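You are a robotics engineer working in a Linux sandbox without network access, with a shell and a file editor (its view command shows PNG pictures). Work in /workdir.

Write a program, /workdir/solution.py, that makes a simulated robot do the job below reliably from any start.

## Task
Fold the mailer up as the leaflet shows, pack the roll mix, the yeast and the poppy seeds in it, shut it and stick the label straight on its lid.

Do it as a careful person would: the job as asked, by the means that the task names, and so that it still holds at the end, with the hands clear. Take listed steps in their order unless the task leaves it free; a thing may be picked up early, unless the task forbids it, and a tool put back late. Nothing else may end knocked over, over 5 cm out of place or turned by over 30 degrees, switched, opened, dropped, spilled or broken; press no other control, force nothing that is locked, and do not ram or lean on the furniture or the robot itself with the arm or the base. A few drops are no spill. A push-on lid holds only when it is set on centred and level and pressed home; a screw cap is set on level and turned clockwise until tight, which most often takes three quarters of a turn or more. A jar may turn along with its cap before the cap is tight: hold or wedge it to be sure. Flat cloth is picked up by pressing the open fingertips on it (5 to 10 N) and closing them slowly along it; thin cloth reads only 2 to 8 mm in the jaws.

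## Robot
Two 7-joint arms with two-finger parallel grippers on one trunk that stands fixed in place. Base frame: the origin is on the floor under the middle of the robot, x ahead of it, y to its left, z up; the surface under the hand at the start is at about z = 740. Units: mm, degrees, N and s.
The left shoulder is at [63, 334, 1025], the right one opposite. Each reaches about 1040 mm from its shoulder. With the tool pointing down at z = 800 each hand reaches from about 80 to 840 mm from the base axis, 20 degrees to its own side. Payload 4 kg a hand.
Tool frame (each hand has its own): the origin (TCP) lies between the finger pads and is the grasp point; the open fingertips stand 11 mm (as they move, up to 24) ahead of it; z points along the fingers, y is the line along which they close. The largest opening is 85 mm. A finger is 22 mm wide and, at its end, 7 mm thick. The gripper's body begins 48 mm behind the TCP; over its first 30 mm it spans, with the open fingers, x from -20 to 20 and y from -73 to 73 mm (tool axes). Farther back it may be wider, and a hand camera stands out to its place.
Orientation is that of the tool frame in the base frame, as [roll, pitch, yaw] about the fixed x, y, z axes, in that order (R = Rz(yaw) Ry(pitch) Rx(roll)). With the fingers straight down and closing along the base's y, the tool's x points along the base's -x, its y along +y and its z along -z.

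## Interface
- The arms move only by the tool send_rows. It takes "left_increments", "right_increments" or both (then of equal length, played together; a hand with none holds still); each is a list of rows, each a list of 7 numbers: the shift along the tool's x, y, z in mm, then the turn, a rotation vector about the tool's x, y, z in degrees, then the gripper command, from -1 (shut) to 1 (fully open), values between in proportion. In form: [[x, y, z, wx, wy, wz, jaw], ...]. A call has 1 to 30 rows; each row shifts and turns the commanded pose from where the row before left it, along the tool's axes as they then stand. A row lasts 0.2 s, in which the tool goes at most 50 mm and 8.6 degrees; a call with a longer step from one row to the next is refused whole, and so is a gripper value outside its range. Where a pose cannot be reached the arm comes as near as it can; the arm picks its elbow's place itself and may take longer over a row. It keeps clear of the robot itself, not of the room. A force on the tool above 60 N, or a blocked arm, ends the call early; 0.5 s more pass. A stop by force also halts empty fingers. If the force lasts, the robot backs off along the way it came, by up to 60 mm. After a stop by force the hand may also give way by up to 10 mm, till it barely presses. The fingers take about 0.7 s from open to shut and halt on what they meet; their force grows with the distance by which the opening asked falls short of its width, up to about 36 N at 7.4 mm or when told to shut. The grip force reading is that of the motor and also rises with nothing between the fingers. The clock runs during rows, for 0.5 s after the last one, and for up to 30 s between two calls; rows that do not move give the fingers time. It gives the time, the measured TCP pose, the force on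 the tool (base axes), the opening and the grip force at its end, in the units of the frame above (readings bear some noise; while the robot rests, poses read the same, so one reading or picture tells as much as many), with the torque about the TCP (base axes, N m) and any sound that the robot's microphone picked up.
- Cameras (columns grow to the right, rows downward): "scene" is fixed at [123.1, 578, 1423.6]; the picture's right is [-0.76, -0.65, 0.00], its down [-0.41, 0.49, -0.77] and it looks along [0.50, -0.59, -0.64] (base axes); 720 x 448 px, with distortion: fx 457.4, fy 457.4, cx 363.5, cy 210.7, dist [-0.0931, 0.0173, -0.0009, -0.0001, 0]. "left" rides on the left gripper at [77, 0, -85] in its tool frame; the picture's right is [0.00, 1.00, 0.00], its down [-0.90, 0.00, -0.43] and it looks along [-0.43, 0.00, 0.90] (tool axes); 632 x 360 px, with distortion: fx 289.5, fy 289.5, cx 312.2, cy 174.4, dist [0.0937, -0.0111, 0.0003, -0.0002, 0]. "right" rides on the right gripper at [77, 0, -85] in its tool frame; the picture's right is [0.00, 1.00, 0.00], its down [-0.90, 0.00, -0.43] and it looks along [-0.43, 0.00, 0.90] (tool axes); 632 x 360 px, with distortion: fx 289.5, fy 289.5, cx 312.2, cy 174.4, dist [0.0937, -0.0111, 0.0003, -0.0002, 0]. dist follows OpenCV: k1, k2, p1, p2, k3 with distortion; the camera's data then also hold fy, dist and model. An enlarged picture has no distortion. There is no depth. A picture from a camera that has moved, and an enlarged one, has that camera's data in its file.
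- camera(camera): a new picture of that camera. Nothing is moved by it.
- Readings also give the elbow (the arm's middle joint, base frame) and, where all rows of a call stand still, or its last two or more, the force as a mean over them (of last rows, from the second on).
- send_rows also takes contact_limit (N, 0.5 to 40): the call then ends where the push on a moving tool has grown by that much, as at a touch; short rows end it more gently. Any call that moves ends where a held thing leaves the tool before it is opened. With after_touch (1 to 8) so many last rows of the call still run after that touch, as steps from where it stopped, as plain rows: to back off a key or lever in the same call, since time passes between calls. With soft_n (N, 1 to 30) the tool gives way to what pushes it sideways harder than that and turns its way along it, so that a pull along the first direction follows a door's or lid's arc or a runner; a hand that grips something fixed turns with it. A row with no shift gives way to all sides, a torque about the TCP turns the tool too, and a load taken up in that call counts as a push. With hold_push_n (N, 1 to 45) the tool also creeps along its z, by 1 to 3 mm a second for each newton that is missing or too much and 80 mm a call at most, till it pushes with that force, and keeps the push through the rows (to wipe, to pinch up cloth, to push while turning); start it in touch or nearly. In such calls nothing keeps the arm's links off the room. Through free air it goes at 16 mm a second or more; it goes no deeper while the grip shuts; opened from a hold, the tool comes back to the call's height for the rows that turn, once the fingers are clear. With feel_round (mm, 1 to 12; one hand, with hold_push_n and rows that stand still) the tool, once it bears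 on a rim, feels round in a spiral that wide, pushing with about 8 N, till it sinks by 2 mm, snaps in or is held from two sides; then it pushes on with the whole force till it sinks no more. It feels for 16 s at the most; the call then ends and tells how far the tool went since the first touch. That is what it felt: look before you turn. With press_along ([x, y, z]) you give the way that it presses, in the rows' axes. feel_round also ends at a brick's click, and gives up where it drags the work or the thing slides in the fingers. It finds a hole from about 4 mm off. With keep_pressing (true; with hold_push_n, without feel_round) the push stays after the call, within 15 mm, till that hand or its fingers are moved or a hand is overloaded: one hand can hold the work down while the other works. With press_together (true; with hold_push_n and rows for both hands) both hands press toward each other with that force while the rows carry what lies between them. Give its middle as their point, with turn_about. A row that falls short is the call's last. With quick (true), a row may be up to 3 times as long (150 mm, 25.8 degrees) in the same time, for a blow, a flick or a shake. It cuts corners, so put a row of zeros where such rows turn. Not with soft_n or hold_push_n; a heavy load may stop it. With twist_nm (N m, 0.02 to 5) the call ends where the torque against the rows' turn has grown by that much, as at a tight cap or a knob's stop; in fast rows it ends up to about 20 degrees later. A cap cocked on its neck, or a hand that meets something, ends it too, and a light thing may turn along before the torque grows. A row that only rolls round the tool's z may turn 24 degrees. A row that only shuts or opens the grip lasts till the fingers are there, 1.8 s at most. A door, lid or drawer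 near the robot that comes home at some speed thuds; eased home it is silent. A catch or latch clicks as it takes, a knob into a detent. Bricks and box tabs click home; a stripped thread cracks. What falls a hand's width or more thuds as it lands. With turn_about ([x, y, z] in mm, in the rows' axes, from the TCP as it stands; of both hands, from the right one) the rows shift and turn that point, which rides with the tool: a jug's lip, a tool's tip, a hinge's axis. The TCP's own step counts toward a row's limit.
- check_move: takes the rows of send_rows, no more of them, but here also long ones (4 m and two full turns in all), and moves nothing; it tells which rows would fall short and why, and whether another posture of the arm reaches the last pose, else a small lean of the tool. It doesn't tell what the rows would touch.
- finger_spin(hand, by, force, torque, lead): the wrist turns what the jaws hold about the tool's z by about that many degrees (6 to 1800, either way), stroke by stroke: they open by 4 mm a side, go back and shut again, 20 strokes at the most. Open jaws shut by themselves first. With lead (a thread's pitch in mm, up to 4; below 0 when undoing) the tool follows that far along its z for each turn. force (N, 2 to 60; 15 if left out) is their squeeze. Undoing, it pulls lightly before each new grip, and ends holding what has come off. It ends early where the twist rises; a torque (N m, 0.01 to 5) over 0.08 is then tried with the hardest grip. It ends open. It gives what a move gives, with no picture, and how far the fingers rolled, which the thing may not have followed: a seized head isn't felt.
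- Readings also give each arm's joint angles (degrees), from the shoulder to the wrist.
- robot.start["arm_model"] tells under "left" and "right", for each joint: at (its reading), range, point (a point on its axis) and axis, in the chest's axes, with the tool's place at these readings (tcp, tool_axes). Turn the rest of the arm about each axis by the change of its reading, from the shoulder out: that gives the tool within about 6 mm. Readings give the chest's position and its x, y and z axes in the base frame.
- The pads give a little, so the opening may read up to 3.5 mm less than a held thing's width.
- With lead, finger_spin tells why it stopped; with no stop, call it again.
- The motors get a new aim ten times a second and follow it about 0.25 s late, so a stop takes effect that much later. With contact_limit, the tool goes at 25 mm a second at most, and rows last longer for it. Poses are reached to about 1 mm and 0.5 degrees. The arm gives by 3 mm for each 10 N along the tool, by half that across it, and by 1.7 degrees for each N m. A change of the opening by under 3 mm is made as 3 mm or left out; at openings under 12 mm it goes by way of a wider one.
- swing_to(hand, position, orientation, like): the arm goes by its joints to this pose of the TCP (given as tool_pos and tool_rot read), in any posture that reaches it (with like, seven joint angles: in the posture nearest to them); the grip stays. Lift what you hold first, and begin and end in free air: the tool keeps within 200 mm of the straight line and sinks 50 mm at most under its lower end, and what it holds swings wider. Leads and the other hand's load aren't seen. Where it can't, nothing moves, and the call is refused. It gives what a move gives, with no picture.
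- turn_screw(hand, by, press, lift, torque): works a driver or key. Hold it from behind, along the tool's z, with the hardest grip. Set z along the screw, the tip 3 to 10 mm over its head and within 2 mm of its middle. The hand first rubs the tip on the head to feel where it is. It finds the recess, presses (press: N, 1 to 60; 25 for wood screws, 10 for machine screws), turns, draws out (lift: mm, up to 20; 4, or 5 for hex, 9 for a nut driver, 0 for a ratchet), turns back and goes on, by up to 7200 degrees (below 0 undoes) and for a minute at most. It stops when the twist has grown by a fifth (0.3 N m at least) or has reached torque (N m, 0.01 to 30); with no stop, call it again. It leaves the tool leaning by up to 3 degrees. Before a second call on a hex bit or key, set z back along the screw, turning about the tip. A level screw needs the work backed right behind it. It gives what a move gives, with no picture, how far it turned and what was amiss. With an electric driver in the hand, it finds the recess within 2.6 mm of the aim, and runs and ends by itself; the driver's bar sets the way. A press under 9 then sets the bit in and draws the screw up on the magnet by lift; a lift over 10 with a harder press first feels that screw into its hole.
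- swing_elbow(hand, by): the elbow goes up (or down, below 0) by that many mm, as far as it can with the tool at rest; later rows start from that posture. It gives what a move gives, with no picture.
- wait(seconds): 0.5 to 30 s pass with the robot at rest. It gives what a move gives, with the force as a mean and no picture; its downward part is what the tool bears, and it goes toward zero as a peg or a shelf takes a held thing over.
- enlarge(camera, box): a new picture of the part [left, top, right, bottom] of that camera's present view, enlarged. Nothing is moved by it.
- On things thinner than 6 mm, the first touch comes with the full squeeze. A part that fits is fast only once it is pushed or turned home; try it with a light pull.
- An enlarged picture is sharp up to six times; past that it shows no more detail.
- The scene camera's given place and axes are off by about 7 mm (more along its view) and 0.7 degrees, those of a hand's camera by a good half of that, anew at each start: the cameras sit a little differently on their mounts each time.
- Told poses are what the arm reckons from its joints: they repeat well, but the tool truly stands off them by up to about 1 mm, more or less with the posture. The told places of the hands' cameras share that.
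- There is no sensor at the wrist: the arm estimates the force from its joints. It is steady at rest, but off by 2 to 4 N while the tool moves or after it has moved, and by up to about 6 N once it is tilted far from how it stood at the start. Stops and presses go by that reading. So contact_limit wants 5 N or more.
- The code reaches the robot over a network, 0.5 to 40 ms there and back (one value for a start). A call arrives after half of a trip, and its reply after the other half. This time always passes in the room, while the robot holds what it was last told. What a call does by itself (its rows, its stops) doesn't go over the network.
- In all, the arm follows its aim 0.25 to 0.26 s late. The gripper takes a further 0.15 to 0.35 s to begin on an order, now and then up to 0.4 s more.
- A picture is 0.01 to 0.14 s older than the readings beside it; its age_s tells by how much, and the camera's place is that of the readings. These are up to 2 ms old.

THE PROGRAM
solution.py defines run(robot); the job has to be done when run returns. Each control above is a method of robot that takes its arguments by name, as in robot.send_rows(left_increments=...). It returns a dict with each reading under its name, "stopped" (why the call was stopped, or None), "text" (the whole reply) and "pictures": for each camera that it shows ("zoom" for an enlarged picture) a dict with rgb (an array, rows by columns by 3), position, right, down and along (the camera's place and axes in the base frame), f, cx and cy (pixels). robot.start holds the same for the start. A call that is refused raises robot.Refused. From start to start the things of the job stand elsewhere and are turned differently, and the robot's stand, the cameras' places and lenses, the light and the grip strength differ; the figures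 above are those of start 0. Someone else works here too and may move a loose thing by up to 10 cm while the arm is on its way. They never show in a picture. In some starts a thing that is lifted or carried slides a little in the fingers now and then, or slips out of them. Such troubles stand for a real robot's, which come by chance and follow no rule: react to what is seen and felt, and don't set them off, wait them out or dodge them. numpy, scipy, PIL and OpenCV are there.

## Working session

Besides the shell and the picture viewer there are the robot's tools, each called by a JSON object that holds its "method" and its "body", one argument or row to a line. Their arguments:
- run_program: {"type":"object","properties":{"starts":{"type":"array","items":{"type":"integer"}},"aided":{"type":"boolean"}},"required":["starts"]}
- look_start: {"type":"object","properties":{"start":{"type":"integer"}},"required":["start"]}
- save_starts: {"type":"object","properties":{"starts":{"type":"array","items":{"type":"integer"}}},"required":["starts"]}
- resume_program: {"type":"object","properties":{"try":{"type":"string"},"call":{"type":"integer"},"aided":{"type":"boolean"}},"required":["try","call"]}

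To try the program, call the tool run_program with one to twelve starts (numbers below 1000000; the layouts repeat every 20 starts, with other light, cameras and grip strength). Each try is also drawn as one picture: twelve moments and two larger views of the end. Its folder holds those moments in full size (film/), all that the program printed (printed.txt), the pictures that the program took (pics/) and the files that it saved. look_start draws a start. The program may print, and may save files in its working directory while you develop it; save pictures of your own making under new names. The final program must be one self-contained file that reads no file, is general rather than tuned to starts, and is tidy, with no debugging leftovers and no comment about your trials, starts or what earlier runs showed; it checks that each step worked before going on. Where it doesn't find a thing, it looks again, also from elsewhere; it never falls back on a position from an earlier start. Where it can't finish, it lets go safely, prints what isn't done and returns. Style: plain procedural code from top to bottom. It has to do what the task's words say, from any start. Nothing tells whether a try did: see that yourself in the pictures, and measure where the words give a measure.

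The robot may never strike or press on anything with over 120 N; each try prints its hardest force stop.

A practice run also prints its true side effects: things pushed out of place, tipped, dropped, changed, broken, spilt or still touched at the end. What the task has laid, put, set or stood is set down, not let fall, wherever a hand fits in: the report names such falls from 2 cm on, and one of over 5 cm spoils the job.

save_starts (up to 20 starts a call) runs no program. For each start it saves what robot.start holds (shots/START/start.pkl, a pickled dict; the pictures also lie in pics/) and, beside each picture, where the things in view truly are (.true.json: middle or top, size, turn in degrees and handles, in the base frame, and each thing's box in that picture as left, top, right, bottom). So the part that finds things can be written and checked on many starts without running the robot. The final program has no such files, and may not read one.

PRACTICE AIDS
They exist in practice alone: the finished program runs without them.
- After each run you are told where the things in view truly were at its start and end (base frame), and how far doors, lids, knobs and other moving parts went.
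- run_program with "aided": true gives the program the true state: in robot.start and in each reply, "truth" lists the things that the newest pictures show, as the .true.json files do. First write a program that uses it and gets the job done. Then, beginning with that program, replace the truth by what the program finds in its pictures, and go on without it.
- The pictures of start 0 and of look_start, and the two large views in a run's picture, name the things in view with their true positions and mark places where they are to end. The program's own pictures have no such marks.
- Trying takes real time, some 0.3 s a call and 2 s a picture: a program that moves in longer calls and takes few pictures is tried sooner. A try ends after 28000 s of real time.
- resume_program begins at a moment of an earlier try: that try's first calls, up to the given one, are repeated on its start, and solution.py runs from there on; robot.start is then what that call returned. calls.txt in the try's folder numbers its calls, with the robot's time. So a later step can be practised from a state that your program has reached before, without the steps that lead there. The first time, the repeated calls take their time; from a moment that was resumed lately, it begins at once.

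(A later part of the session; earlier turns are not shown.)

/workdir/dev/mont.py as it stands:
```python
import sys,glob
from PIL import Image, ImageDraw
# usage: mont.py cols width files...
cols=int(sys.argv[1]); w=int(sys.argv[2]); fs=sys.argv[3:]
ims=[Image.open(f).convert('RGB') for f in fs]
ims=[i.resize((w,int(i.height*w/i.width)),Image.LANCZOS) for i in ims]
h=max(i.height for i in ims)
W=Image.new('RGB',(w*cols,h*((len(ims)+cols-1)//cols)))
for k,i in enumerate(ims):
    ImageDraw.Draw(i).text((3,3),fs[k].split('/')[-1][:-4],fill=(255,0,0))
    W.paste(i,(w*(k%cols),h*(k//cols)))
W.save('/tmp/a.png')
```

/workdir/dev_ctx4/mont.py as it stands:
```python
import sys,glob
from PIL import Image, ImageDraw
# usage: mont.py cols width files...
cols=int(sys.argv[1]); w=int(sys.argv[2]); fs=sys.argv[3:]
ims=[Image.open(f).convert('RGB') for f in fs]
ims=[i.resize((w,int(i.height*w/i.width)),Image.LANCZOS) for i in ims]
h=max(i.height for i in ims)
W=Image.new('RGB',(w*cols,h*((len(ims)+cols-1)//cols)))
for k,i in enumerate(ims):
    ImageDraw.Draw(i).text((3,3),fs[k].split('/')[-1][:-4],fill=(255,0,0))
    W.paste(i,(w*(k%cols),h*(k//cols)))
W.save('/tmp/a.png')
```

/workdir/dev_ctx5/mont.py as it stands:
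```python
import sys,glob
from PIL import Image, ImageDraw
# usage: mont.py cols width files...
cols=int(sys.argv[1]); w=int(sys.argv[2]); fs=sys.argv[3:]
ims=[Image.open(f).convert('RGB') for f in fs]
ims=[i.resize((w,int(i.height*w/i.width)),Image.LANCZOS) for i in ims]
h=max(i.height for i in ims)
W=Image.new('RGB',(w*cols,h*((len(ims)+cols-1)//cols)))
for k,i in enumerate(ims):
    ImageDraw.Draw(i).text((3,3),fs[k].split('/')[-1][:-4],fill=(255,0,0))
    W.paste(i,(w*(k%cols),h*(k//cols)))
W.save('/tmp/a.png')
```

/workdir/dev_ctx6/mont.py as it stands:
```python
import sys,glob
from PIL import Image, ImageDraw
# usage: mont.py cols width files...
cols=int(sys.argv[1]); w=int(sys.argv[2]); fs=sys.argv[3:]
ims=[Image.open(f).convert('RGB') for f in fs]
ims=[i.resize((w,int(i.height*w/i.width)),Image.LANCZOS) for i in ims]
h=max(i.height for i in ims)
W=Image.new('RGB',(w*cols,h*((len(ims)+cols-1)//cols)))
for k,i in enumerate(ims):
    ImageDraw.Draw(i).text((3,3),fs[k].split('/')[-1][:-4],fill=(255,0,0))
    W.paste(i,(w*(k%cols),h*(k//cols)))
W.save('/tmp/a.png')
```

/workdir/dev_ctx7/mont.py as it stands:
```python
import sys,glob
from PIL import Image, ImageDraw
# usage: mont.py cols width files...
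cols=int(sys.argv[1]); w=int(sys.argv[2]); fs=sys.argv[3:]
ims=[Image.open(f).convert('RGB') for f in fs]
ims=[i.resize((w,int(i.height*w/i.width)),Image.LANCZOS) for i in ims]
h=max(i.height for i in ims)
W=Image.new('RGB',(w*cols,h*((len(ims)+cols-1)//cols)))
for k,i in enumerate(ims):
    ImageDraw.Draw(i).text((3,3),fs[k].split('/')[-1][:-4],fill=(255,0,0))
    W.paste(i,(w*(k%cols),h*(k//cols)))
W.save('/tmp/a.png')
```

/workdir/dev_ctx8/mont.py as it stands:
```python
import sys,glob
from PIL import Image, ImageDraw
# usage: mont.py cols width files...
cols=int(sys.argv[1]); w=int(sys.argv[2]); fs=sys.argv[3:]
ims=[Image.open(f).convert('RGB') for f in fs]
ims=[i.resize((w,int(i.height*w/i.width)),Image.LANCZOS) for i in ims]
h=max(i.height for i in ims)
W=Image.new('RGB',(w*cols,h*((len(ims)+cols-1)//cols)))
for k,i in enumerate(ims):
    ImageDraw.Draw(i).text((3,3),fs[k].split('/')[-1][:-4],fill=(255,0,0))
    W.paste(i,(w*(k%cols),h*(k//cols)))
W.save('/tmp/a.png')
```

{"method": "run_program", "body": {
  "starts": [135,117,125,200,202,206,211,214],
  "aided": true
}}

```text
start 135: the program ran to its end; ended at 1283 s after 799 calls; force stops 0; side effects: none; picture: runs/064_start135/film.png
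truly, at the start (base frame, mm): mailer middle [541.0, 14.0, 741.0], turned -128.0 degrees; roll mix middle [515.0, 408.0, 756.0], turned -106.0 degrees; mailer inside top [544.0, 12.0, 743.0], turned -128.0 degrees; yeast middle [506.0, 255.0, 750.0], turned 150.0 degrees; poppy seeds middle [395.0, 237.0, 750.0], turned -56.0 degrees; label middle [644.0, -306.0, 815.0], turned -70.0 degrees; mailer left front ear middle [548.0, 163.0, 741.0], turned to -0.0 degrees (shut 90.0, open 0.0); mailer left inner wall middle [659.0, 165.0, 741.0], turned to 0.0 degrees (shut 90.0, open 0.0); mailer left wall top middle [640.0, 140.0, 741.0], turned to 0.0 degrees (shut 90.0, open 0.0); mailer left outer wall middle [620.0, 114.0, 741.0], turned to -0.0 degrees (shut 90.0, open 0.0); mailer right inner wall middle [422.0, -136.0, 741.0], turned to 0.0 degrees (shut 90.0, open 0.0); mailer right wall top middle [442.0, -111.0, 741.0], turned to 0.0 degrees (shut 90.0, open 0.0); mailer right outer wall middle [462.0, -86.0, 741.0], turned to -0.0 degrees (shut 90.0, open 0.0); mailer front wall middle [472.0, 69.0, 741.0], turned to 0.0 degrees (shut 90.0, open 0.0); mailer right back ear middle [534.0, -134.0, 741.0], turned to 0.0 degrees (shut 90.0, open 0.0); mailer right front ear middle [398.0, -27.0, 741.0], turned to -0.0 degrees (shut 90.0, open 0.0)
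truly, at the end (base frame, mm): label middle [556.0, 61.0, 799.0], turned -93.0 degrees; mailer right wall top middle [553.0, -9.0, 800.0], turned to 83.0 degrees (shut 90.0, open 0.0); mailer left wall top middle [567.0, 181.0, 800.0], turned to 85.7 degrees (shut 90.0, open 0.0); mailer right outer wall middle [553.0, -12.0, 771.0], turned to 89.6 degrees (shut 90.0, open 0.0); label feeder middle [677.0, -294.0, 777.0], turned -70.0 degrees; mailer left outer wall middle [567.0, 184.0, 771.0], turned to 89.5 degrees (shut 90.0, open 0.0); mailer right inner wall middle [553.0, -5.0, 772.0], turned to 96.2 degrees (shut 90.0, open 0.0); mailer right lid wing middle [554.0, 2.0, 776.0], turned to 98.0 degrees (shut 90.0, open 0.0); mailer left inner wall middle [566.0, 177.0, 772.0], turned to 93.6 degrees (shut 90.0, open 0.0); mailer left lid wing middle [566.0, 170.0, 776.0], turned to 98.3 degrees (shut 90.0, open 0.0); mailer lid middle [561.0, 86.0, 797.0], turned to 91.5 degrees (shut 90.0, open 0.0); mailer front wall middle [501.0, 90.0, 770.0], turned to 89.4 degrees (shut 90.0, open 0.0); mailer tuck flap middle [504.0, 90.0, 769.0], turned to 88.0 degrees (shut 90.0, open 0.0)
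truly, parts that move: mailer left front ear turns from 90 (shut) to 0 (open) degrees: -0 at the start, -34.5 to 121.4 on the way, 89.5 at the end; mailer left inner wall turns from 90 (shut) to 0 (open) degrees: 0 at the start, -0.1 to 140.7 on the way, 93.6 at the end; mailer left wall top turns from 90 (shut) to 0 (open) degrees: 0 at the start, -2.9 to 86.7 on the way, 85.7 at the end; mailer left outer wall turns from 90 (shut) to 0 (open) degrees: -0 at the start, -0 to 90.5 on the way, 89.5 at the end; mailer right inner wall turns from 90 (shut) to 0 (open) degrees: 0 at the start, 0 to 140.2 on the way, 96.2 at the end; mailer right wall top turns from 90 (shut) to 0 (open) degrees: 0 at the start, -3.1 to 85.8 on the way, 83 at the end; mailer right outer wall turns from 90 (shut) to 0 (open) degrees: -0 at the start, -0.1 to 90.5 on the way, 89.6 at the end; mailer front wall turns from 90 (shut) to 0 (open) degrees: 0 at the start, 0 to 149.9 on the way, 89.4 at the end
The mailer is folded, packed, shut and labelled.

start 117: the program ran to its end; ended at 1306 s after 786 calls; force stops 0; side effects: none; picture: runs/064_start117/film.png
truly, at the start (base frame, mm): mailer middle [517.0, 136.0, 741.0], turned -119.0 degrees; roll mix middle [695.0, 354.0, 756.0], turned 153.0 degrees; mailer inside top [520.0, 134.0, 743.0], turned -119.0 degrees; yeast middle [446.0, 372.0, 750.0], turned 118.0 degrees; poppy seeds middle [540.0, 435.0, 750.0], turned 178.0 degrees; label middle [746.0, -303.0, 815.0], turned -103.0 degrees; mailer right inner wall middle [423.0, -31.0, 741.0], turned to 0.0 degrees (shut 90.0, open 0.0); mailer right wall top middle [438.0, -4.0, 741.0], turned to 0.0 degrees (shut 90.0, open 0.0); mailer right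 outer wall middle [454.0, 25.0, 741.0], turned to -0.0 degrees (shut 90.0, open 0.0); mailer right front ear middle [382.0, 73.0, 741.0], turned to -0.0 degrees (shut 90.0, open 0.0); mailer right back ear middle [533.0, -12.0, 741.0], turned to 0.0 degrees (shut 90.0, open 0.0); mailer left inner wall middle [610.0, 303.0, 741.0], turned to 0.0 degrees (shut 90.0, open 0.0); mailer left front ear middle [500.0, 284.0, 741.0], turned to -0.0 degrees (shut 90.0, open 0.0); mailer front wall middle [440.0, 179.0, 741.0], turned to 0.0 degrees (shut 90.0, open 0.0); mailer left wall top middle [595.0, 275.0, 741.0], turned to 0.0 degrees (shut 90.0, open 0.0); mailer right lid wing middle [617.0, -45.0, 741.0], turned to 0.0 degrees (shut 90.0, open 0.0)
truly, at the end (base frame, mm): mailer middle [562.0, 97.0, 741.0], turned -92.0 degrees; label middle [563.0, 77.0, 799.0], turned -91.0 degrees; mailer right wall top middle [558.0, 2.0, 800.0], turned to 86.0 degrees (shut 90.0, open 0.0); mailer left wall top middle [566.0, 193.0, 800.0], turned to 90.1 degrees (shut 90.0, open 0.0); mailer right outer wall middle [558.0, -1.0, 771.0], turned to 89.5 degrees (shut 90.0, open 0.0); mailer left outer wall middle [566.0, 196.0, 771.0], turned to 89.5 degrees (shut 90.0, open 0.0); mailer right inner wall middle [558.0, 6.0, 771.0], turned to 93.3 degrees (shut 90.0, open 0.0); mailer right lid wing middle [558.0, 11.0, 776.0], turned to 91.7 degrees (shut 90.0, open 0.0); mailer left front ear middle [533.0, 194.0, 769.0], turned to 89.5 degrees (shut 90.0, open 0.0); mailer left inner wall middle [565.0, 189.0, 771.0], turned to 89.2 degrees (shut 90.0, open 0.0); mailer left lid wing middle [566.0, 183.0, 776.0], turned to 94.3 degrees (shut 90.0, open 0.0); mailer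 front wall middle [502.0, 100.0, 770.0], turned to 89.5 degrees (shut 90.0, open 0.0); mailer lid middle [562.0, 97.0, 797.0], turned to 91.5 degrees (shut 90.0, open 0.0); mailer tuck flap middle [506.0, 100.0, 769.0], turned to 88.0 degrees (shut 90.0, open 0.0)
truly, parts that move: mailer right inner wall turns from 90 (shut) to 0 (open) degrees: 0 at the start, 0 to 140.4 on the way, 93.3 at the end; mailer right wall top turns from 90 (shut) to 0 (open) degrees: 0 at the start, -2.8 to 87.8 on the way, 86 at the end; mailer right outer wall turns from 90 (shut) to 0 (open) degrees: -0 at the start, -0.1 to 90.5 on the way, 89.5 at the end; mailer right front ear turns from 90 (shut) to 0 (open) degrees: -0 at the start, -32.3 to 122.3 on the way, 89.5 at the end; mailer right back ear turns from 90 (shut) to 0 (open) degrees: 0 at the start, -62.2 to 121.1 on the way, 89.5 at the end; mailer left inner wall turns from 90 (shut) to 0 (open) degrees: 0 at the start, 0 to 140.3 on the way, 89.2 at the end; mailer left front ear turns from 90 (shut) to 0 (open) degrees: -0 at the start, -32.3 to 119.9 on the way, 89.5 at the end; mailer front wall turns from 90 (shut) to 0 (open) degrees: 0 at the start, 0 to 149.5 on the way, 89.5 at the end
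The mailer is folded, packed, shut and labelled.

start 125: the program ran to its end; ended at 1243 s after 751 calls; force stops 0; side effects: none; picture: runs/064_start125/film.png
truly, at the start (base frame, mm): mailer middle [396.0, 64.0, 741.0], turned -116.0 degrees; roll mix middle [624.0, 267.0, 756.0], turned 134.0 degrees; mailer inside top [400.0, 62.0, 743.0], turned -116.0 degrees; yeast middle [482.0, 422.0, 750.0], turned 111.0 degrees; poppy seeds middle [513.0, 330.0, 750.0], turned -60.0 degrees; label middle [473.0, -299.0, 815.0], turned -87.0 degrees; mailer right lid wing middle [507.0, -111.0, 741.0], turned to 0.0 degrees (shut 90.0, open 0.0); mailer lid middle [553.0, -13.0, 741.0], turned to -0.0 degrees (shut 90.0, open 0.0); mailer tuck flap middle [628.0, -49.0, 741.0], turned to -0.0 degrees (shut 90.0, open 0.0); mailer right back ear middle [421.0, -83.0, 741.0], turned to 0.0 degrees (shut 90.0, open 0.0); mailer back wall middle [476.0, 25.0, 741.0], turned to -0.0 degrees (shut 90.0, open 0.0); mailer left inner wall middle [481.0, 236.0, 741.0], turned to 0.0 degrees (shut 90.0, open 0.0); mailer left lid wing middle [602.0, 84.0, 741.0], turned to 0.0 degrees (shut 90.0, open 0.0); label feeder middle [508.0, -298.0, 777.0], turned -87.0 degrees; mailer left wall top middle [467.0, 208.0, 741.0], turned to 0.0 degrees (shut 90.0, open 0.0); mailer right outer wall middle [341.0, -51.0, 741.0], turned to -0.0 degrees (shut 90.0, open 0.0)
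truly, at the end (base frame, mm): mailer middle [559.0, 93.0, 741.0], turned -94.0 degrees; label middle [559.0, 71.0, 799.0], turned -93.0 degrees; label feeder middle [508.0, -298.0, 777.0], turned -87.0 degrees; mailer right wall top middle [553.0, -2.0, 800.0], turned to 85.8 degrees (shut 90.0, open 0.0); mailer left wall top middle [565.0, 188.0, 799.0], turned to 91.6 degrees (shut 90.0, open 0.0); mailer right front ear middle [520.0, 0.0, 769.0], turned to 89.5 degrees (shut 90.0, open 0.0); mailer right outer wall middle [552.0, -6.0, 771.0], turned to 89.5 degrees (shut 90.0, open 0.0); mailer right inner wall middle [553.0, 1.0, 771.0], turned to 93.5 degrees (shut 90.0, open 0.0); mailer left outer wall middle [565.0, 191.0, 771.0], turned to 89.5 degrees (shut 90.0, open 0.0); mailer right lid wing middle [554.0, 7.0, 776.0], turned to 94.5 degrees (shut 90.0, open 0.0); mailer left front ear middle [532.0, 190.0, 769.0], turned to 89.5 degrees (shut 90.0, open 0.0); mailer left inner wall middle [565.0, 184.0, 771.0], turned to 87.7 degrees (shut 90.0, open 0.0); mailer left lid wing middle [565.0, 177.0, 776.0], turned to 95.0 degrees (shut 90.0, open 0.0); mailer lid middle [560.0, 92.0, 797.0], turned to 91.5 degrees (shut 90.0, open 0.0); mailer front wall middle [500.0, 96.0, 770.0], turned to 89.6 degrees (shut 90.0, open 0.0); mailer tuck flap middle [503.0, 96.0, 769.0], turned to 88.0 degrees (shut 90.0, open 0.0)
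truly, parts that move: mailer right lid wing turns from 90 (shut) to 0 (open) degrees: 0 at the start, -0.2 to 159.3 on the way, 94.5 at the end; mailer lid turns from 90 (shut) to 0 (open) degrees: -0 at the start, -6.1 to 91.5 on the way, 91.5 at the end; mailer tuck flap turns from 90 (shut) to 0 (open) degrees: -0 at the start, -0 to 120.7 on the way, 88 at the end; mailer right back ear turns from 90 (shut) to 0 (open) degrees: 0 at the start, -60.7 to 120.6 on the way, 89.5 at the end; mailer back wall turns from 90 (shut) to 0 (open) degrees: -0 at the start, -0 to 157 on the way, 90.8 at the end; mailer left inner wall turns from 90 (shut) to 0 (open) degrees: 0 at the start, 0 to 140.4 on the way, 87.7 at the end; mailer left lid wing turns from 90 (shut) to 0 (open) degrees: 0 at the start, 0 to 160.1 on the way, 95 at the end; mailer left wall top turns from 90 (shut) to 0 (open) degrees: 0 at the start, -3.2 to 92.4 on the way, 91.6 at the end
The mailer is folded, packed, shut and labelled.

start 200: the program ran to its end; ended at 1421 s after 875 calls; force stops 0; side effects: none; picture: runs/064_start200/film.png
truly, at the start (base frame, mm): mailer middle [496.0, 42.0, 741.0], turned -88.0 degrees; roll mix middle [765.0, 245.0, 756.0], turned 35.0 degrees; mailer inside top [500.0, 42.0, 743.0], turned -88.0 degrees; yeast middle [458.0, 317.0, 750.0], turned -99.0 degrees; poppy seeds middle [640.0, 270.0, 750.0], turned -116.0 degrees; label middle [695.0, -220.0, 815.0], turned -124.0 degrees; mailer right outer wall middle [501.0, -85.0, 741.0], turned to -0.0 degrees (shut 90.0, open 0.0); mailer right back ear middle [588.0, -75.0, 741.0], turned to 0.0 degrees (shut 90.0, open 0.0); mailer right wall top middle [503.0, -118.0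, 741.0], turned to 0.0 degrees (shut 90.0, open 0.0); mailer right inner wall middle [504.0, -149.0, 741.0], turned to 0.0 degrees (shut 90.0, open 0.0); mailer right front ear middle [414.0, -82.0, 741.0], turned to -0.0 degrees (shut 90.0, open 0.0); mailer back wall middle [584.0, 46.0, 741.0], turned to -0.0 degrees (shut 90.0, open 0.0); mailer right lid wing middle [676.0, -59.0, 741.0], turned to 0.0 degrees (shut 90.0, open 0.0); mailer front wall middle [409.0, 39.0, 741.0], turned to 0.0 degrees (shut 90.0, open 0.0); mailer lid middle [671.0, 49.0, 741.0], turned to -0.0 degrees (shut 90.0, open 0.0); label feeder middle [724.0, -240.0, 777.0], turned -124.0 degrees
truly, at the end (base frame, mm): mailer middle [559.0, 182.0, 741.0], turned -90.0 degrees; label middle [563.0, 158.0, 799.0], turned -89.0 degrees; mailer right wall top middle [560.0, 86.0, 800.0], turned to 85.0 degrees (shut 90.0, open 0.0); mailer left wall top middle [558.0, 277.0, 800.0], turned to 84.3 degrees (shut 90.0, open 0.0); mailer right outer wall middle [560.0, 83.0, 771.0], turned to 89.5 degrees (shut 90.0, open 0.0); mailer left outer wall middle [558.0, 280.0, 771.0], turned to 89.5 degrees (shut 90.0, open 0.0); mailer right inner wall middle [560.0, 90.0, 772.0], turned to 94.2 degrees (shut 90.0, open 0.0); mailer right lid wing middle [560.0, 96.0, 776.0], turned to 94.6 degrees (shut 90.0, open 0.0); mailer left inner wall middle [558.0, 273.0, 772.0], turned to 95.0 degrees (shut 90.0, open 0.0); mailer left front ear middle [525.0, 276.0, 769.0], turned to 89.5 degrees (shut 90.0, open 0.0); label feeder middle [724.0, -240.0, 777.0], turned -124.0 degrees; mailer front wall middle [500.0, 181.0, 770.0], turned to 89.4 degrees (shut 90.0, open 0.0); mailer tuck flap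 middle [503.0, 181.0, 769.0], turned to 88.0 degrees (shut 90.0, open 0.0); mailer lid middle [560.0, 182.0, 797.0], turned to 91.5 degrees (shut 90.0, open 0.0)
truly, parts that move: mailer right outer wall turns from 90 (shut) to 0 (open) degrees: -0 at the start, -0 to 90.5 on the way, 89.5 at the end; mailer right back ear turns from 90 (shut) to 0 (open) degrees: 0 at the start, -62.7 to 120.2 on the way, 89.5 at the end; mailer right wall top turns from 90 (shut) to 0 (open) degrees: 0 at the start, -3 to 87.2 on the way, 85 at the end; mailer right inner wall turns from 90 (shut) to 0 (open) degrees: 0 at the start, 0 to 140.1 on the way, 94.2 at the end; mailer right front ear turns from 90 (shut) to 0 (open) degrees: -0 at the start, -34.9 to 121.7 on the way, 89.5 at the end; mailer back wall turns from 90 (shut) to 0 (open) degrees: -0 at the start, -0 to 157.5 on the way, 90.8 at the end; mailer right lid wing turns from 90 (shut) to 0 (open) degrees: 0 at the start, 0 to 159.7 on the way, 94.6 at the end; mailer front wall turns from 90 (shut) to 0 (open) degrees: 0 at the start, 0 to 150 on the way, 89.4 at the end
Could not press the label on straight: the mailer is not seen.
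The mailer is folded, packed, shut and labelled.

start 202: the program ran to its end; ended at 1351 s after 799 calls; force stops 0; side effects: none; picture: runs/064_start202/film.png
truly, at the start (base frame, mm): mailer middle [369.0, -78.0, 741.0], turned -85.0 degrees; roll mix middle [643.0, 185.0, 756.0], turned 33.0 degrees; mailer inside top [373.0, -78.0, 743.0], turned -85.0 degrees; yeast middle [664.0, 75.0, 750.0], turned 73.0 degrees; poppy seeds middle [575.0, 280.0, 750.0], turned -177.0 degrees; label middle [630.0, -336.0, 815.0], turned -74.0 degrees; mailer right back ear middle [466.0, -192.0, 741.0], turned to 0.0 degrees (shut 90.0, open 0.0); mailer right lid wing middle [554.0, -171.0, 741.0], turned to 0.0 degrees (shut 90.0, open 0.0); mailer right wall top middle [383.0, -238.0, 741.0], turned to 0.0 degrees (shut 90.0, open 0.0); mailer right outer wall middle [380.0, -205.0, 741.0], turned to -0.0 degrees (shut 90.0, open 0.0); mailer left inner wall middle [353.0, 113.0, 741.0], turned to 0.0 degrees (shut 90.0, open 0.0); mailer right inner wall middle [385.0, -269.0, 741.0], turned to 0.0 degrees (shut 90.0, open 0.0); label feeder middle [664.0, -326.0, 777.0], turned -74.0 degrees; mailer left back ear middle [446.0, 50.0, 741.0], turned to 0.0 degrees (shut 90.0, open 0.0); mailer left lid wing middle [535.0, 44.0, 741.0], turned to 0.0 degrees (shut 90.0, open 0.0); mailer left wall top middle [356.0, 81.0, 741.0], turned to 0.0 degrees (shut 90.0, open 0.0)
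truly, at the end (base frame, mm): mailer middle [559.0, 72.0, 741.0], turned -90.0 degrees; label middle [563.0, 49.0, 799.0], turned -90.0 degrees; mailer right wall top middle [560.0, -23.0, 800.0], turned to 86.7 degrees (shut 90.0, open 0.0); mailer left wall top middle [558.0, 168.0, 800.0], turned to 87.3 degrees (shut 90.0, open 0.0); label feeder middle [664.0, -326.0, 777.0], turned -74.0 degrees; mailer right outer wall middle [560.0, -26.0, 771.0], turned to 89.5 degrees (shut 90.0, open 0.0); mailer left outer wall middle [558.0, 171.0, 771.0], turned to 89.5 degrees (shut 90.0, open 0.0); mailer right inner wall middle [560.0, -19.0, 771.0], turned to 92.6 degrees (shut 90.0, open 0.0); mailer right lid wing middle [560.0, -12.0, 776.0], turned to 96.4 degrees (shut 90.0, open 0.0); mailer left inner wall middle [558.0, 164.0, 771.0], turned to 92.0 degrees (shut 90.0, open 0.0); mailer front wall middle [500.0, 72.0, 770.0], turned to 89.6 degrees (shut 90.0, open 0.0); mailer tuck flap middle [503.0, 72.0, 769.0], turned to 88.0 degrees (shut 90.0, open 0.0); mailer lid middle [560.0, 72.0, 797.0], turned to 91.5 degrees (shut 90.0, open 0.0)
truly, parts that move: mailer right back ear turns from 90 (shut) to 0 (open) degrees: 0 at the start, -64.4 to 121.7 on the way, 89.5 at the end; mailer right lid wing turns from 90 (shut) to 0 (open) degrees: 0 at the start, -0.2 to 163.2 on the way, 96.4 at the end; mailer right wall top turns from 90 (shut) to 0 (open) degrees: 0 at the start, -2.9 to 89.7 on the way, 86.7 at the end; mailer right outer wall turns from 90 (shut) to 0 (open) degrees: -0 at the start, -0.1 to 90.5 on the way, 89.5 at the end; mailer left inner wall turns from 90 (shut) to 0 (open) degrees: 0 at the start, 0 to 140.4 on the way, 92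 at the end; mailer right inner wall turns from 90 (shut) to 0 (open) degrees: 0 at the start, 0 to 140.3 on the way, 92.6 at the end; mailer left back ear turns from 90 (shut) to 0 (open) degrees: 0 at the start, -64.4 to 122.5 on the way, 89.5 at the end; mailer left lid wing turns from 90 (shut) to 0 (open) degrees: 0 at the start, 0 to 161.5 on the way, 95.9 at the end
The mailer is folded, packed, shut and labelled.

start 206: the program ran to its end; ended at 993 s after 639 calls; force stops 0; side effects: none; picture: runs/064_start206/film.png
truly, at the start (base frame, mm): mailer middle [412.0, 19.0, 741.0], turned -68.0 degrees; roll mix middle [681.0, 360.0, 756.0], turned -120.0 degrees; mailer inside top [416.0, 20.0, 743.0], turned -68.0 degrees; yeast middle [492.0, 366.0, 750.0], turned 160.0 degrees; poppy seeds middle [589.0, 395.0, 750.0], turned -76.0 degrees; label middle [507.0, -283.0, 815.0], turned -106.0 degrees; mailer right outer wall middle [460.0, -100.0, 741.0], turned to -0.0 degrees (shut 90.0, open 0.0); mailer right wall top middle [473.0, -130.0, 741.0], turned to 0.0 degrees (shut 90.0, open 0.0); mailer right back ear middle [538.0, -61.0, 741.0], turned to 0.0 degrees (shut 90.0, open 0.0); mailer right front ear middle [378.0, -126.0, 741.0], turned to -0.0 degrees (shut 90.0, open 0.0); mailer right inner wall middle [485.0, -159.0, 741.0], turned to 0.0 degrees (shut 90.0, open 0.0); mailer back wall middle [494.0, 52.0, 741.0], turned to -0.0 degrees (shut 90.0, open 0.0); mailer front wall middle [331.0, -14.0, 741.0], turned to 0.0 degrees (shut 90.0, open 0.0); mailer right lid wing middle [616.0, -16.0, 741.0], turned to 0.0 degrees (shut 90.0, open 0.0); mailer lid middle [574.0, 84.0, 741.0], turned to -0.0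 degrees (shut 90.0, open 0.0); mailer left outer wall middle [365.0, 137.0, 741.0], turned to -0.0 degrees (shut 90.0, open 0.0)
truly, at the end (base frame, mm): mailer middle [440.0, -172.0, 782.0], turned -101.0 degrees; roll mix middle [456.0, -109.0, 771.0], turned 169.0 degrees; mailer inside top [444.0, -172.0, 783.0], turned -101.0 degrees; yeast middle [465.0, -165.0, 789.0], turned 79.0 degrees; poppy seeds middle [416.0, -156.0, 789.0], turned -101.0 degrees; label middle [507.0, -286.0, 830.0], turned -106.0 degrees; mailer right lid wing middle [489.0, -233.0, 933.0], turned to 0.2 degrees (shut 90.0, open 0.0); mailer right wall top middle [428.0, -234.0, 874.0], turned to 87.1 degrees (shut 90.0, open 0.0); mailer right outer wall middle [425.0, -249.0, 849.0], turned to 89.5 degrees (shut 90.0, open 0.0); mailer right inner wall middle [427.0, -242.0, 846.0], turned to 92.2 degrees (shut 90.0, open 0.0); mailer tuck flap middle [492.0, -104.0, 952.0], turned to 57.4 degrees (shut 90.0, open 0.0); mailer lid middle [507.0, -137.0, 887.0], turned to -0.4 degrees (shut 90.0, open 0.0); mailer front wall middle [384.0, -150.0, 808.0], turned to 89.4 degrees (shut 90.0, open 0.0); mailer back wall middle [500.0, -172.0, 808.0], turned to 89.9 degrees (shut 90.0, open 0.0); label feeder middle [541.0, -293.0, 777.0], turned -106.0 degrees; mailer left lid wing middle [501.0, -56.0, 853.0], turned to 94.0 degrees (shut 90.0, open 0.0)
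truly, parts that move: mailer right outer wall turns from 90 (shut) to 0 (open) degrees: -0 at the start, -0.1 to 90.5 on the way, 89.5 at the end; mailer right wall top turns from 90 (shut) to 0 (open) degrees: 0 at the start, -2.7 to 88.7 on the way, 87.1 at the end; mailer right back ear turns from 90 (shut) to 0 (open) degrees: 0 at the start, -64.6 to 120.9 on the way, 89.5 at the end; mailer right front ear turns from 90 (shut) to 0 (open) degrees: -0 at the start, -30.2 to 123.5 on the way, 89.5 at the end; mailer right inner wall turns from 90 (shut) to 0 (open) degrees: 0 at the start, 0 to 139.6 on the way, 92.2 at the end; mailer back wall turns from 90 (shut) to 0 (open) degrees: -0 at the start, -0 to 158.1 on the way, 89.9 at the end; mailer front wall turns from 90 (shut) to 0 (open) degrees: 0 at the start, 0 to 149 on the way, 89.4 at the end; mailer right lid wing turns from 90 (shut) to 0 (open) degrees: 0 at the start, 0 to 0.3 on the way, 0.2 at the end
Could not fold the tuck flap: an arm was stopped: stopped in row 16 (right hand): the arm was blocked (upper arm on something outside); the commanded pose is now the measured one.
Could not fold the tuck flap: the mailer is not seen.
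Could not fold the tuck flap: the mailer is not seen.
Could not fold the tuck flap: the mailer is not seen.
Not done: fold the tuck flap; fold the right wing; shut the lid; bring the box into place for the label; lay the label on the lid; press the label on straight.

start 211: the program ran to its end; ended at 1353 s after 817 calls; force stops 0; side effects: none; picture: runs/064_start211/film.png
truly, at the start (base frame, mm): mailer middle [477.0, 66.0, 741.0], turned -103.0 degrees; roll mix middle [711.0, 310.0, 756.0], turned -15.0 degrees; mailer inside top [481.0, 65.0, 743.0], turned -103.0 degrees; yeast middle [497.0, 369.0, 750.0], turned 64.0 degrees; poppy seeds middle [617.0, 422.0, 750.0], turned 48.0 degrees; label middle [511.0, -204.0, 815.0], turned -94.0 degrees; mailer right outer wall middle [448.0, -58.0, 741.0], turned to -0.0 degrees (shut 90.0, open 0.0); mailer right wall top middle [441.0, -90.0, 741.0], turned to 0.0 degrees (shut 90.0, open 0.0); mailer right inner wall middle [433.0, -121.0, 741.0], turned to 0.0 degrees (shut 90.0, open 0.0); mailer right back ear middle [534.0, -72.0, 741.0], turned to 0.0 degrees (shut 90.0, open 0.0); mailer right front ear middle [365.0, -32.0, 741.0], turned to -0.0 degrees (shut 90.0, open 0.0); label feeder middle [546.0, -206.0, 777.0], turned -94.0 degrees; mailer back wall middle [563.0, 45.0, 741.0], turned to -0.0 degrees (shut 90.0, open 0.0); mailer front wall middle [392.0, 86.0, 741.0], turned to 0.0 degrees (shut 90.0, open 0.0); mailer right lid wing middle [623.0, -80.0, 741.0], turned to 0.0 degrees (shut 90.0, open 0.0); mailer left inner wall middle [521.0, 252.0, 741.0], turned to 0.0 degrees (shut 90.0, open 0.0)
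truly, at the end (base frame, mm): mailer middle [559.0, 194.0, 741.0], turned -92.0 degrees; label middle [561.0, 173.0, 799.0], turned -90.0 degrees; label feeder middle [546.0, -206.0, 777.0], turned -94.0 degrees; mailer right wall top middle [556.0, 99.0, 800.0], turned to 83.5 degrees (shut 90.0, open 0.0); mailer left wall top middle [561.0, 289.0, 800.0], turned to 89.6 degrees (shut 90.0, open 0.0); mailer right outer wall middle [556.0, 95.0, 771.0], turned to 89.6 degrees (shut 90.0, open 0.0); mailer left outer wall middle [561.0, 292.0, 771.0], turned to 89.5 degrees (shut 90.0, open 0.0); mailer right inner wall middle [556.0, 102.0, 772.0], turned to 95.7 degrees (shut 90.0, open 0.0); mailer right lid wing middle [557.0, 109.0, 776.0], turned to 95.0 degrees (shut 90.0, open 0.0); mailer left inner wall middle [561.0, 285.0, 771.0], turned to 89.7 degrees (shut 90.0, open 0.0); mailer front wall middle [499.0, 195.0, 770.0], turned to 89.3 degrees (shut 90.0, open 0.0); mailer tuck flap middle [502.0, 195.0, 769.0], turned to 88.0 degrees (shut 90.0, open 0.0); mailer lid middle [559.0, 194.0, 797.0], turned to 91.5 degrees (shut 90.0, open 0.0)
truly, parts that move: mailer right outer wall turns from 90 (shut) to 0 (open) degrees: -0 at the start, -0.2 to 90.5 on the way, 89.6 at the end; mailer right wall top turns from 90 (shut) to 0 (open) degrees: 0 at the start, -2.9 to 84.4 on the way, 83.5 at the end; mailer right inner wall turns from 90 (shut) to 0 (open) degrees: 0 at the start, 0 to 140.2 on the way, 95.7 at the end; mailer right back ear turns from 90 (shut) to 0 (open) degrees: 0 at the start, -62.9 to 122.2 on the way, 89.5 at the end; mailer right front ear turns from 90 (shut) to 0 (open) degrees: -0 at the start, -31.8 to 121.1 on the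 way, 89.5 at the end; mailer back wall turns from 90 (shut) to 0 (open) degrees: -0 at the start, -0 to 157.8 on the way, 90.8 at the end; mailer front wall turns from 90 (shut) to 0 (open) degrees: 0 at the start, 0 to 149.3 on the way, 89.3 at the end; mailer right lid wing turns from 90 (shut) to 0 (open) degrees: 0 at the start, -0.1 to 160.2 on the way, 95 at the end
The mailer is folded, packed, shut and labelled.

start 214: the program ran to its end; ended at 1126 s after 720 calls; force stops 0; side effects: none; picture: runs/064_start214/film.png
truly, at the start (base frame, mm): mailer middle [512.0, -156.0, 741.0], turned 18.0 degrees; roll mix middle [608.0, 203.0, 756.0], turned 115.0 degrees; mailer inside top [511.0, -152.0, 743.0], turned 18.0 degrees; yeast middle [358.0, 250.0, 750.0], turned -129.0 degrees; poppy seeds middle [554.0, 329.0, 750.0], turned 77.0 degrees; label middle [448.0, -391.0, 815.0], turned -106.0 degrees; mailer front wall middle [540.0, -239.0, 741.0], turned to 0.0 degrees (shut 90.0, open 0.0); mailer left front ear middle [424.0, -276.0, 741.0], turned to -0.0 degrees (shut 90.0, open 0.0); label feeder middle [482.0, -401.0, 777.0], turned -106.0 degrees; mailer left outer wall middle [391.0, -196.0, 741.0], turned to -0.0 degrees (shut 90.0, open 0.0); mailer left wall top middle [360.0, -206.0, 741.0], turned to 0.0 degrees (shut 90.0, open 0.0); mailer tuck flap middle [430.0, 88.0, 741.0], turned to -0.0 degrees (shut 90.0, open 0.0); mailer back wall middle [484.0, -72.0, 741.0], turned to -0.0 degrees (shut 90.0, open 0.0); mailer left inner wall middle [330.0, -216.0, 741.0], turned to 0.0 degrees (shut 90.0, open 0.0); mailer right front ear middle [654.0, -199.0, 741.0], turned to -0.0 degrees (shut 90.0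, open 0.0); mailer left back ear middle [370.0, -112.0, 741.0], turned to 0.0 degrees (shut 90.0, open 0.0)
truly, at the end (base frame, mm): mailer middle [439.0, -277.0, 790.0], turned -104.0 degrees; roll mix middle [451.0, -214.0, 773.0], turned 166.0 degrees; mailer inside top [443.0, -277.0, 791.0], turned -104.0 degrees; yeast middle [459.0, -269.0, 796.0], turned 77.0 degrees; poppy seeds middle [408.0, -257.0, 796.0], turned 76.0 degrees; label middle [448.0, -391.0, 815.0], turned -106.0 degrees; mailer right lid wing middle [488.0, -327.0, 944.0], turned to -0.4 degrees (shut 90.0, open 0.0); mailer right wall top middle [426.0, -330.0, 887.0], turned to 84.9 degrees (shut 90.0, open 0.0); mailer right outer wall middle [422.0, -346.0, 863.0], turned to 89.5 degrees (shut 90.0, open 0.0); mailer right inner wall middle [424.0, -340.0, 861.0], turned to 94.4 degrees (shut 90.0, open 0.0); mailer tuck flap middle [498.0, -197.0, 951.0], turned to 58.8 degrees (shut 90.0, open 0.0); mailer lid middle [510.0, -236.0, 890.0], turned to 0.1 degrees (shut 90.0, open 0.0); mailer front wall middle [385.0, -249.0, 815.0], turned to 89.5 degrees (shut 90.0, open 0.0); mailer back wall middle [500.0, -277.0, 815.0], turned to 89.7 degrees (shut 90.0, open 0.0); mailer left lid wing middle [507.0, -159.0, 850.0], turned to 96.9 degrees (shut 90.0, open 0.0); label feeder middle [482.0, -401.0, 777.0], turned -106.0 degrees
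truly, parts that move: mailer front wall turns from 90 (shut) to 0 (open) degrees: 0 at the start, 0 to 149.8 on the way, 89.5 at the end; mailer left front ear turns from 90 (shut) to 0 (open) degrees: -0 at the start, -33.6 to 122.8 on the way, 89.5 at the end; mailer left outer wall turns from 90 (shut) to 0 (open) degrees: -0 at the start, -0 to 90.5 on the way, 89.5 at the end; mailer left wall top turns from 90 (shut) to 0 (open) degrees: 0 at the start, -2.9 to 87.1 on the way, 86 at the end; mailer tuck flap turns from 90 (shut) to 0 (open) degrees: -0 at the start, -0 to 107.4 on the way, 58.8 at the end; mailer back wall turns from 90 (shut) to 0 (open) degrees: -0 at the start, -0 to 157.2 on the way, 89.7 at the end; mailer left inner wall turns from 90 (shut) to 0 (open) degrees: 0 at the start, 0 to 140.6 on the way, 93.7 at the end; mailer right front ear turns from 90 (shut) to 0 (open) degrees: -0 at the start, -33.6 to 119.5 on the way, 89.5 at the end
Could not fold the tuck flap: an arm was stopped: stopped in row 16 (right hand): the arm was blocked (upper arm on something outside); the commanded pose is now the measured one.
Could not fold the tuck flap: the mailer is not seen.
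Could not fold the tuck flap: the mailer is not seen.
Could not fold the tuck flap: the mailer is not seen.
Not done: fold the tuck flap; fold the right wing; shut the lid; bring the box into place for the label; lay the label on the lid; press the label on straight.
```

```bash
cd /workdir; for s in 206 214 125 202; do echo $s; sed -n '/== 14/,/== 15/p' runs/064_start$s/log.txt | cut -c1-200 | head -12; grep 14fold runs/064_start$s/trace.txt | cut -d'|' -f1 | head -14; done; ls runs/064_start206/ | grep "^s"; python3 dev/mont.py 2 700 runs/064_start206/s0*_failed.png | tail -1
```

```text
206
877 == 14fold_tuck
878   ! ['stopped in row 3 (right hand): LEFT']
889 look p59 m=0.97 at [420.  29. -88.] err [ 0.4  0.1 -0.1] F=92~1/89 B=90~1/90
905 look p60 m=0.95 at [420.  29. -88.] err [-0.  -0.4 -0.4] F=92~1/89 B=90~1/90
912 tuck pinched 2.8 R 52,59,202 f -5,-1,-1 L -105,-18,56 f -0,1,-28 | LLW=94 TF=-1 | -0,1,2 0 0
916   ! ['the right upper arm leant on something, up to 73 N', 'hardest press of base, trunk or arm so far: 71 N', 'stopped in row 16 (right hand): the arm was blocked (upper arm on something outside)
916 FAILED ['File "solution.py", line 145, in move_both', 'File "solution.py", line 122, in send', 'File "solution.py", line 25, in check', 'raise Failed(trouble)', '<run_path>.Failed: an arm was stop
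916 failed R 56,55,167 f -5,1,-2 L -105,-17,56 f -1,-0,1 | L=4 TF=105 | 4,27,2 0 0
919   ! ['hardest press of base, trunk or arm so far: 71 N']
922   ! ['hardest press of base, trunk or arm so far: 71 N']
924   ! ['hardest press of base, trunk or arm so far: 71 N']
927   ! ['hardest press of base, trunk or arm so far: 71 N']
878.5 14fold_t 6 R p 404,-81,866 f -1,-2,-2 e 306,-406,1358 q -15,38,-56,115,26,33,-140 
879.2 14fold_t 1 R p 404,-81,870 f -1,-2,1 e 303,-408,1360 q -16,38,-56,115,25,34,-140 
880.4 14fold_t 6 R p 404,-81,948 f 0,-1,-1 e 258,-422,1385 q -22,32,-66,108,18,46,-136 
882.4 14fold_t 7 R p 399,-301,1030 f -1,2,-1 e 130,-441,1425 q -53,19,-75,102,19,74,-114 
884.7 14fold_t 6 R p 400,-301,1030 f -2,1,-2 e 131,-441,1424 q -53,19,-74,102,19,74,-115 
885.5 14fold_t sw R p 400,-301,1030 f -2,1,-2 e 131,-441,1425 q -53,19,-75,102,19,74,-115 
887.8 14fold_t 5 R p 400,-301,1030 f -2,1,-2 e 131,-441,1425 q -53,19,-74,102,19,74,-115 
888.7 14fold_t 2 R p 400,-301,1030 f -2,1,-2 e 131,-441,1425 q -53,19,-74,102,19,74,-115 
889.9 14fold_t 3 R p 400,-301,1030 f -1,1,-2 e 131,-441,1424 q -53,19,-74,102,19,74,-114 
895.6 14fold_t 4 R p 400,-301,1030 f -1,1,-2 e 131,-441,1425 q -53,19,-74,102,19,74,-115 
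896.5 14fold_t 2 R p 400,-301,1030 f -1,1,-2 e 131,-441,1425 q -53,19,-74,102,19,74,-114 
897.5 14fold_t 2 R p 400,-301,1030 f -1,1,-2 e 131,-441,1425 q -53,19,-74,102,19,74,-115 
899.2 14fold_t 2 R p 399,-301,1030 f -1,1,-2 e 131,-441,1425 q -53,19,-74,102,19,74,-114 
899.9 14fold_t 1 R p 399,-301,1030 f -1,1,-2 e 131,-441,1425 q -53,19,-74,102,19,74,-114 
214
1011 == 14fold_tuck
1012   ! ['stopped in row 3 (right hand): LEFT']
1023 look p76 m=0.96 at [422.  -4. -87.] err [-0.2  1.4  0.1] F=90~1/89 B=89~1/?
1040 look p77 m=0.87 at [422.  -4. -87.] err [ 1.5 -1.   0. ] F=92~1/90 B=89~0/90
1047 tuck pinched 2.9 R 52,58,203 f 4,-2,-2 L -106,-19,57 f 0,1,-27 | BW=90 LLW=97 | -1,-1,1 0 0
1052   ! ['the right upper arm leant on something, up to 72 N', 'hardest press of base, trunk or arm so far: 72 N', 'stopped in row 16 (right hand): the arm was blocked (upper arm on something outside
1052 FAILED ['File "solution.py", line 145, in move_both', 'File "solution.py", line 122, in send', 'File "solution.py", line 25, in check', 'raise Failed(trouble)', '<run_path>.Failed: an arm was sto
1052 failed R 57,54,167 f 6,-2,-2 L -106,-19,57 f -1,-0,1 | L=2 TF=107 | 6,22,2 0 1
1055   ! ['hardest press of base, trunk or arm so far: 72 N']
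1058   ! ['hardest press of base, trunk or arm so far: 72 N']
1060   ! ['hardest press of base, trunk or arm so far: 72 N']
1063   ! ['hardest press of base, trunk or arm so far: 72 N']
1012.2 14fold_t 6 R p 410,-116,865 f 1,3,-0 e 297,-432,1357 q -22,39,-57,116,24,34,-132 
1012.9 14fold_t 1 R p 411,-115,870 f 0,3,-0 e 294,-433,1359 q -22,38,-57,116,24,35,-132 
1014.0 14fold_t 6 R p 410,-116,948 f 0,4,0 e 248,-445,1384 q -29,32,-67,109,16,48,-129 
1016.1 14fold_t 7 R p 400,-333,1030 f 2,3,1 e 120,-446,1425 q -58,19,-74,102,19,74,-108 
1018.2 14fold_t 6 R p 400,-333,1030 f 2,3,1 e 121,-447,1425 q -58,19,-74,102,19,74,-108 
1018.9 14fold_t sw R p 400,-333,1030 f 2,3,1 e 120,-446,1425 q -58,19,-74,102,19,74,-108 
1021.2 14fold_t 5 R p 400,-333,1030 f 2,2,1 e 121,-446,1425 q -58,19,-74,102,19,74,-108 
1022.9 14fold_t 2 R p 400,-333,1030 f 2,2,1 e 120,-446,1425 q -58,19,-74,102,19,74,-108 
1024.1 14fold_t 3 R p 400,-333,1030 f 2,2,1 e 121,-446,1425 q -58,19,-74,102,19,74,-108 
1029.9 14fold_t 4 R p 400,-333,1030 f 2,2,1 e 120,-446,1425 q -58,19,-74,102,19,74,-108 
1030.8 14fold_t 2 R p 400,-333,1030 f 2,2,1 e 120,-446,1425 q -58,19,-74,102,19,74,-108 
1031.8 14fold_t 2 R p 400,-333,1030 f 2,2,1 e 120,-446,1425 q -58,19,-74,102,19,74,-108 
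1032.7 14fold_t 2 R p 400,-333,1030 f 2,2,1 e 120,-446,1425 q -58,19,-74,102,19,74,-108 
1034.1 14fold_t 1 R p 400,-333,1030 f 2,2,1 e 120,-446,1425 q -58,19,-74,102,19,74,-108 
125
874 == 14fold_tuck
875   ! ['stopped in row 3 (right hand): LEFT']
886 look p54 m=0.96 at [419.  28. -94.] err [1.3 1.  0.2] F=91~1/? B=89~1/90
903 look p55 m=0.94 at [419.  28. -94.] err [ 0.8 -0.7  0.2] F=91~1/90 B=89~0/90
910 tuck pinched 2.8 R 52,59,203 f -3,5,-1 L -105,-18,56 f -1,-0,-30 | LLW=95 L=0 TF=0 | -1,-1,1 0 0
921 tuck over R 52,53,162 f -3,9,0 L -105,-17,56 f -2,-1,-30 | L=-6 TF=120 | 0,0,2 0 0
931 look p56 m=0.97 at [420.  27. -94.] err [-0.2  0.5  0.7] F=92~1/90 B=90~1/89 T=53~5/67!
931 == 15fold_wing 1
875.3 14fold_t 6 R p 394,-82,847 f -4,-1,-1 e 305,-391,1362 q -12,38,-51,120,29,26,-149 
876.0 14fold_t 1 R p 394,-82,870 f -2,-1,-2 e 290,-400,1370 q -15,36,-55,118,26,30,-147 
877.1 14fold_t 6 R p 394,-81,948 f -1,-3,-2 e 243,-419,1393 q -23,30,-67,112,18,43,-142 
879.2 14fold_t 7 R p 400,-300,1031 f -2,-1,0 e 132,-443,1424 q -53,19,-75,102,19,74,-120 
881.4 14fold_t 6 R p 400,-301,1030 f -2,-2,-0 e 133,-444,1423 q -53,20,-75,102,20,74,-121 
882.1 14fold_t sw R p 400,-301,1030 f -2,-2,0 e 133,-443,1424 q -53,19,-75,102,20,74,-121 
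884.3 14fold_t 5 R p 400,-301,1030 f -2,-2,-0 e 133,-443,1424 q -53,20,-75,102,20,74,-121 
886.0 14fold_t 2 R p 400,-301,1030 f -2,-2,-0 e 133,-443,1424 q -53,19,-75,102,20,74,-121 
887.2 14fold_t 3 R p 400,-301,1030 f -1,-2,0 e 133,-444,1424 q -53,20,-75,102,20,74,-120 
892.9 14fold_t 4 R p 400,-301,1030 f -1,-2,0 e 133,-443,1424 q -53,19,-75,102,20,74,-121 
893.8 14fold_t 2 R p 400,-301,1030 f -1,-2,0 e 133,-443,1424 q -53,19,-75,102,20,74,-121 
894.7 14fold_t 2 R p 400,-301,1030 f -1,-2,0 e 133,-443,1424 q -53,19,-75,102,20,74,-121 
895.6 14fold_t 2 R p 400,-301,1030 f -1,-2,0 e 133,-443,1424 q -53,19,-75,102,20,74,-120 
896.8 14fold_t 1 R p 399,-301,1030 f -1,-2,0 e 133,-443,1424 q -53,19,-75,102,20,74,-121 
202
975 == 14fold_tuck
976   ! ['stopped in row 3 (right hand): LEFT']
988 look p61 m=0.96 at [417. -24. -90.] err [0.1 1.6 0.4] F=91~1/89 B=90~1/90
1005 look p62 m=0.93 at [417. -24. -90.] err [0.8 0.5 0.2] F=91~1/89 B=90~0/90
1012 tuck pinched 2.7 R 52,59,203 f -2,-0,-1 L -105,-19,57 f 1,2,-29 | LLW=96 TF=0 | 1,-1,1 0 0
1022 tuck over R 52,53,162 f 0,3,-1 L -105,-19,57 f 0,2,-29 | L=-6 TF=120 | 1,-1,1 0 0
1032 look p63 m=0.92 at [417. -24. -90.] err [0.8 0.8 0.6] F=91~1/90 B=90~1/89 T=89~5/67!
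1032 == 15fold_wing 1
975.8 14fold_t 6 R p 400,-133,845 f -2,-1,-0 e 295,-434,1358 q -22,38,-53,121,25,28,-134 
977.1 14fold_t 1 R p 400,-133,871 f -0,1,-2 e 277,-441,1368 q -25,36,-57,119,22,33,-132 
978.2 14fold_t 6 R p 400,-133,948 f -0,-3,-0 e 226,-451,1392 q -33,30,-69,112,15,46,-129 
980.4 14fold_t 7 R p 400,-354,1030 f 1,-0,-0 e 113,-452,1424 q -62,19,-75,102,19,74,-108 
982.8 14fold_t 6 R p 400,-353,1030 f 1,0,0 e 114,-452,1424 q -62,19,-75,102,19,74,-108 
983.6 14fold_t sw R p 400,-353,1030 f 1,0,0 e 114,-451,1424 q -62,19,-75,102,19,74,-108 
985.9 14fold_t 5 R p 400,-352,1030 f 1,-1,-0 e 114,-452,1424 q -62,19,-75,102,19,74,-108 
987.5 14fold_t 2 R p 400,-353,1030 f 1,-1,-0 e 114,-452,1424 q -62,19,-75,102,19,74,-108 
989.1 14fold_t 3 R p 400,-353,1030 f 2,0,0 e 114,-452,1424 q -62,19,-75,102,19,74,-108 
994.8 14fold_t 4 R p 400,-353,1030 f 2,1,0 e 114,-451,1424 q -62,19,-75,102,19,74,-108 
995.8 14fold_t 2 R p 400,-353,1030 f 2,1,0 e 114,-452,1424 q -62,19,-75,102,19,74,-108 
996.7 14fold_t 2 R p 400,-353,1030 f 2,1,0 e 114,-452,1424 q -62,19,-75,102,19,74,-108 
998.1 14fold_t 2 R p 400,-353,1030 f 2,1,0 e 114,-452,1424 q -62,19,-75,102,19,74,-108 
998.9 14fold_t 1 R p 400,-353,1030 f 2,1,0 e 114,-452,1424 q -62,19,-75,102,19,74,-108 
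s01_failed.png
s02_failed.png
s03_failed.png
s04_failed.png
solution.py
```

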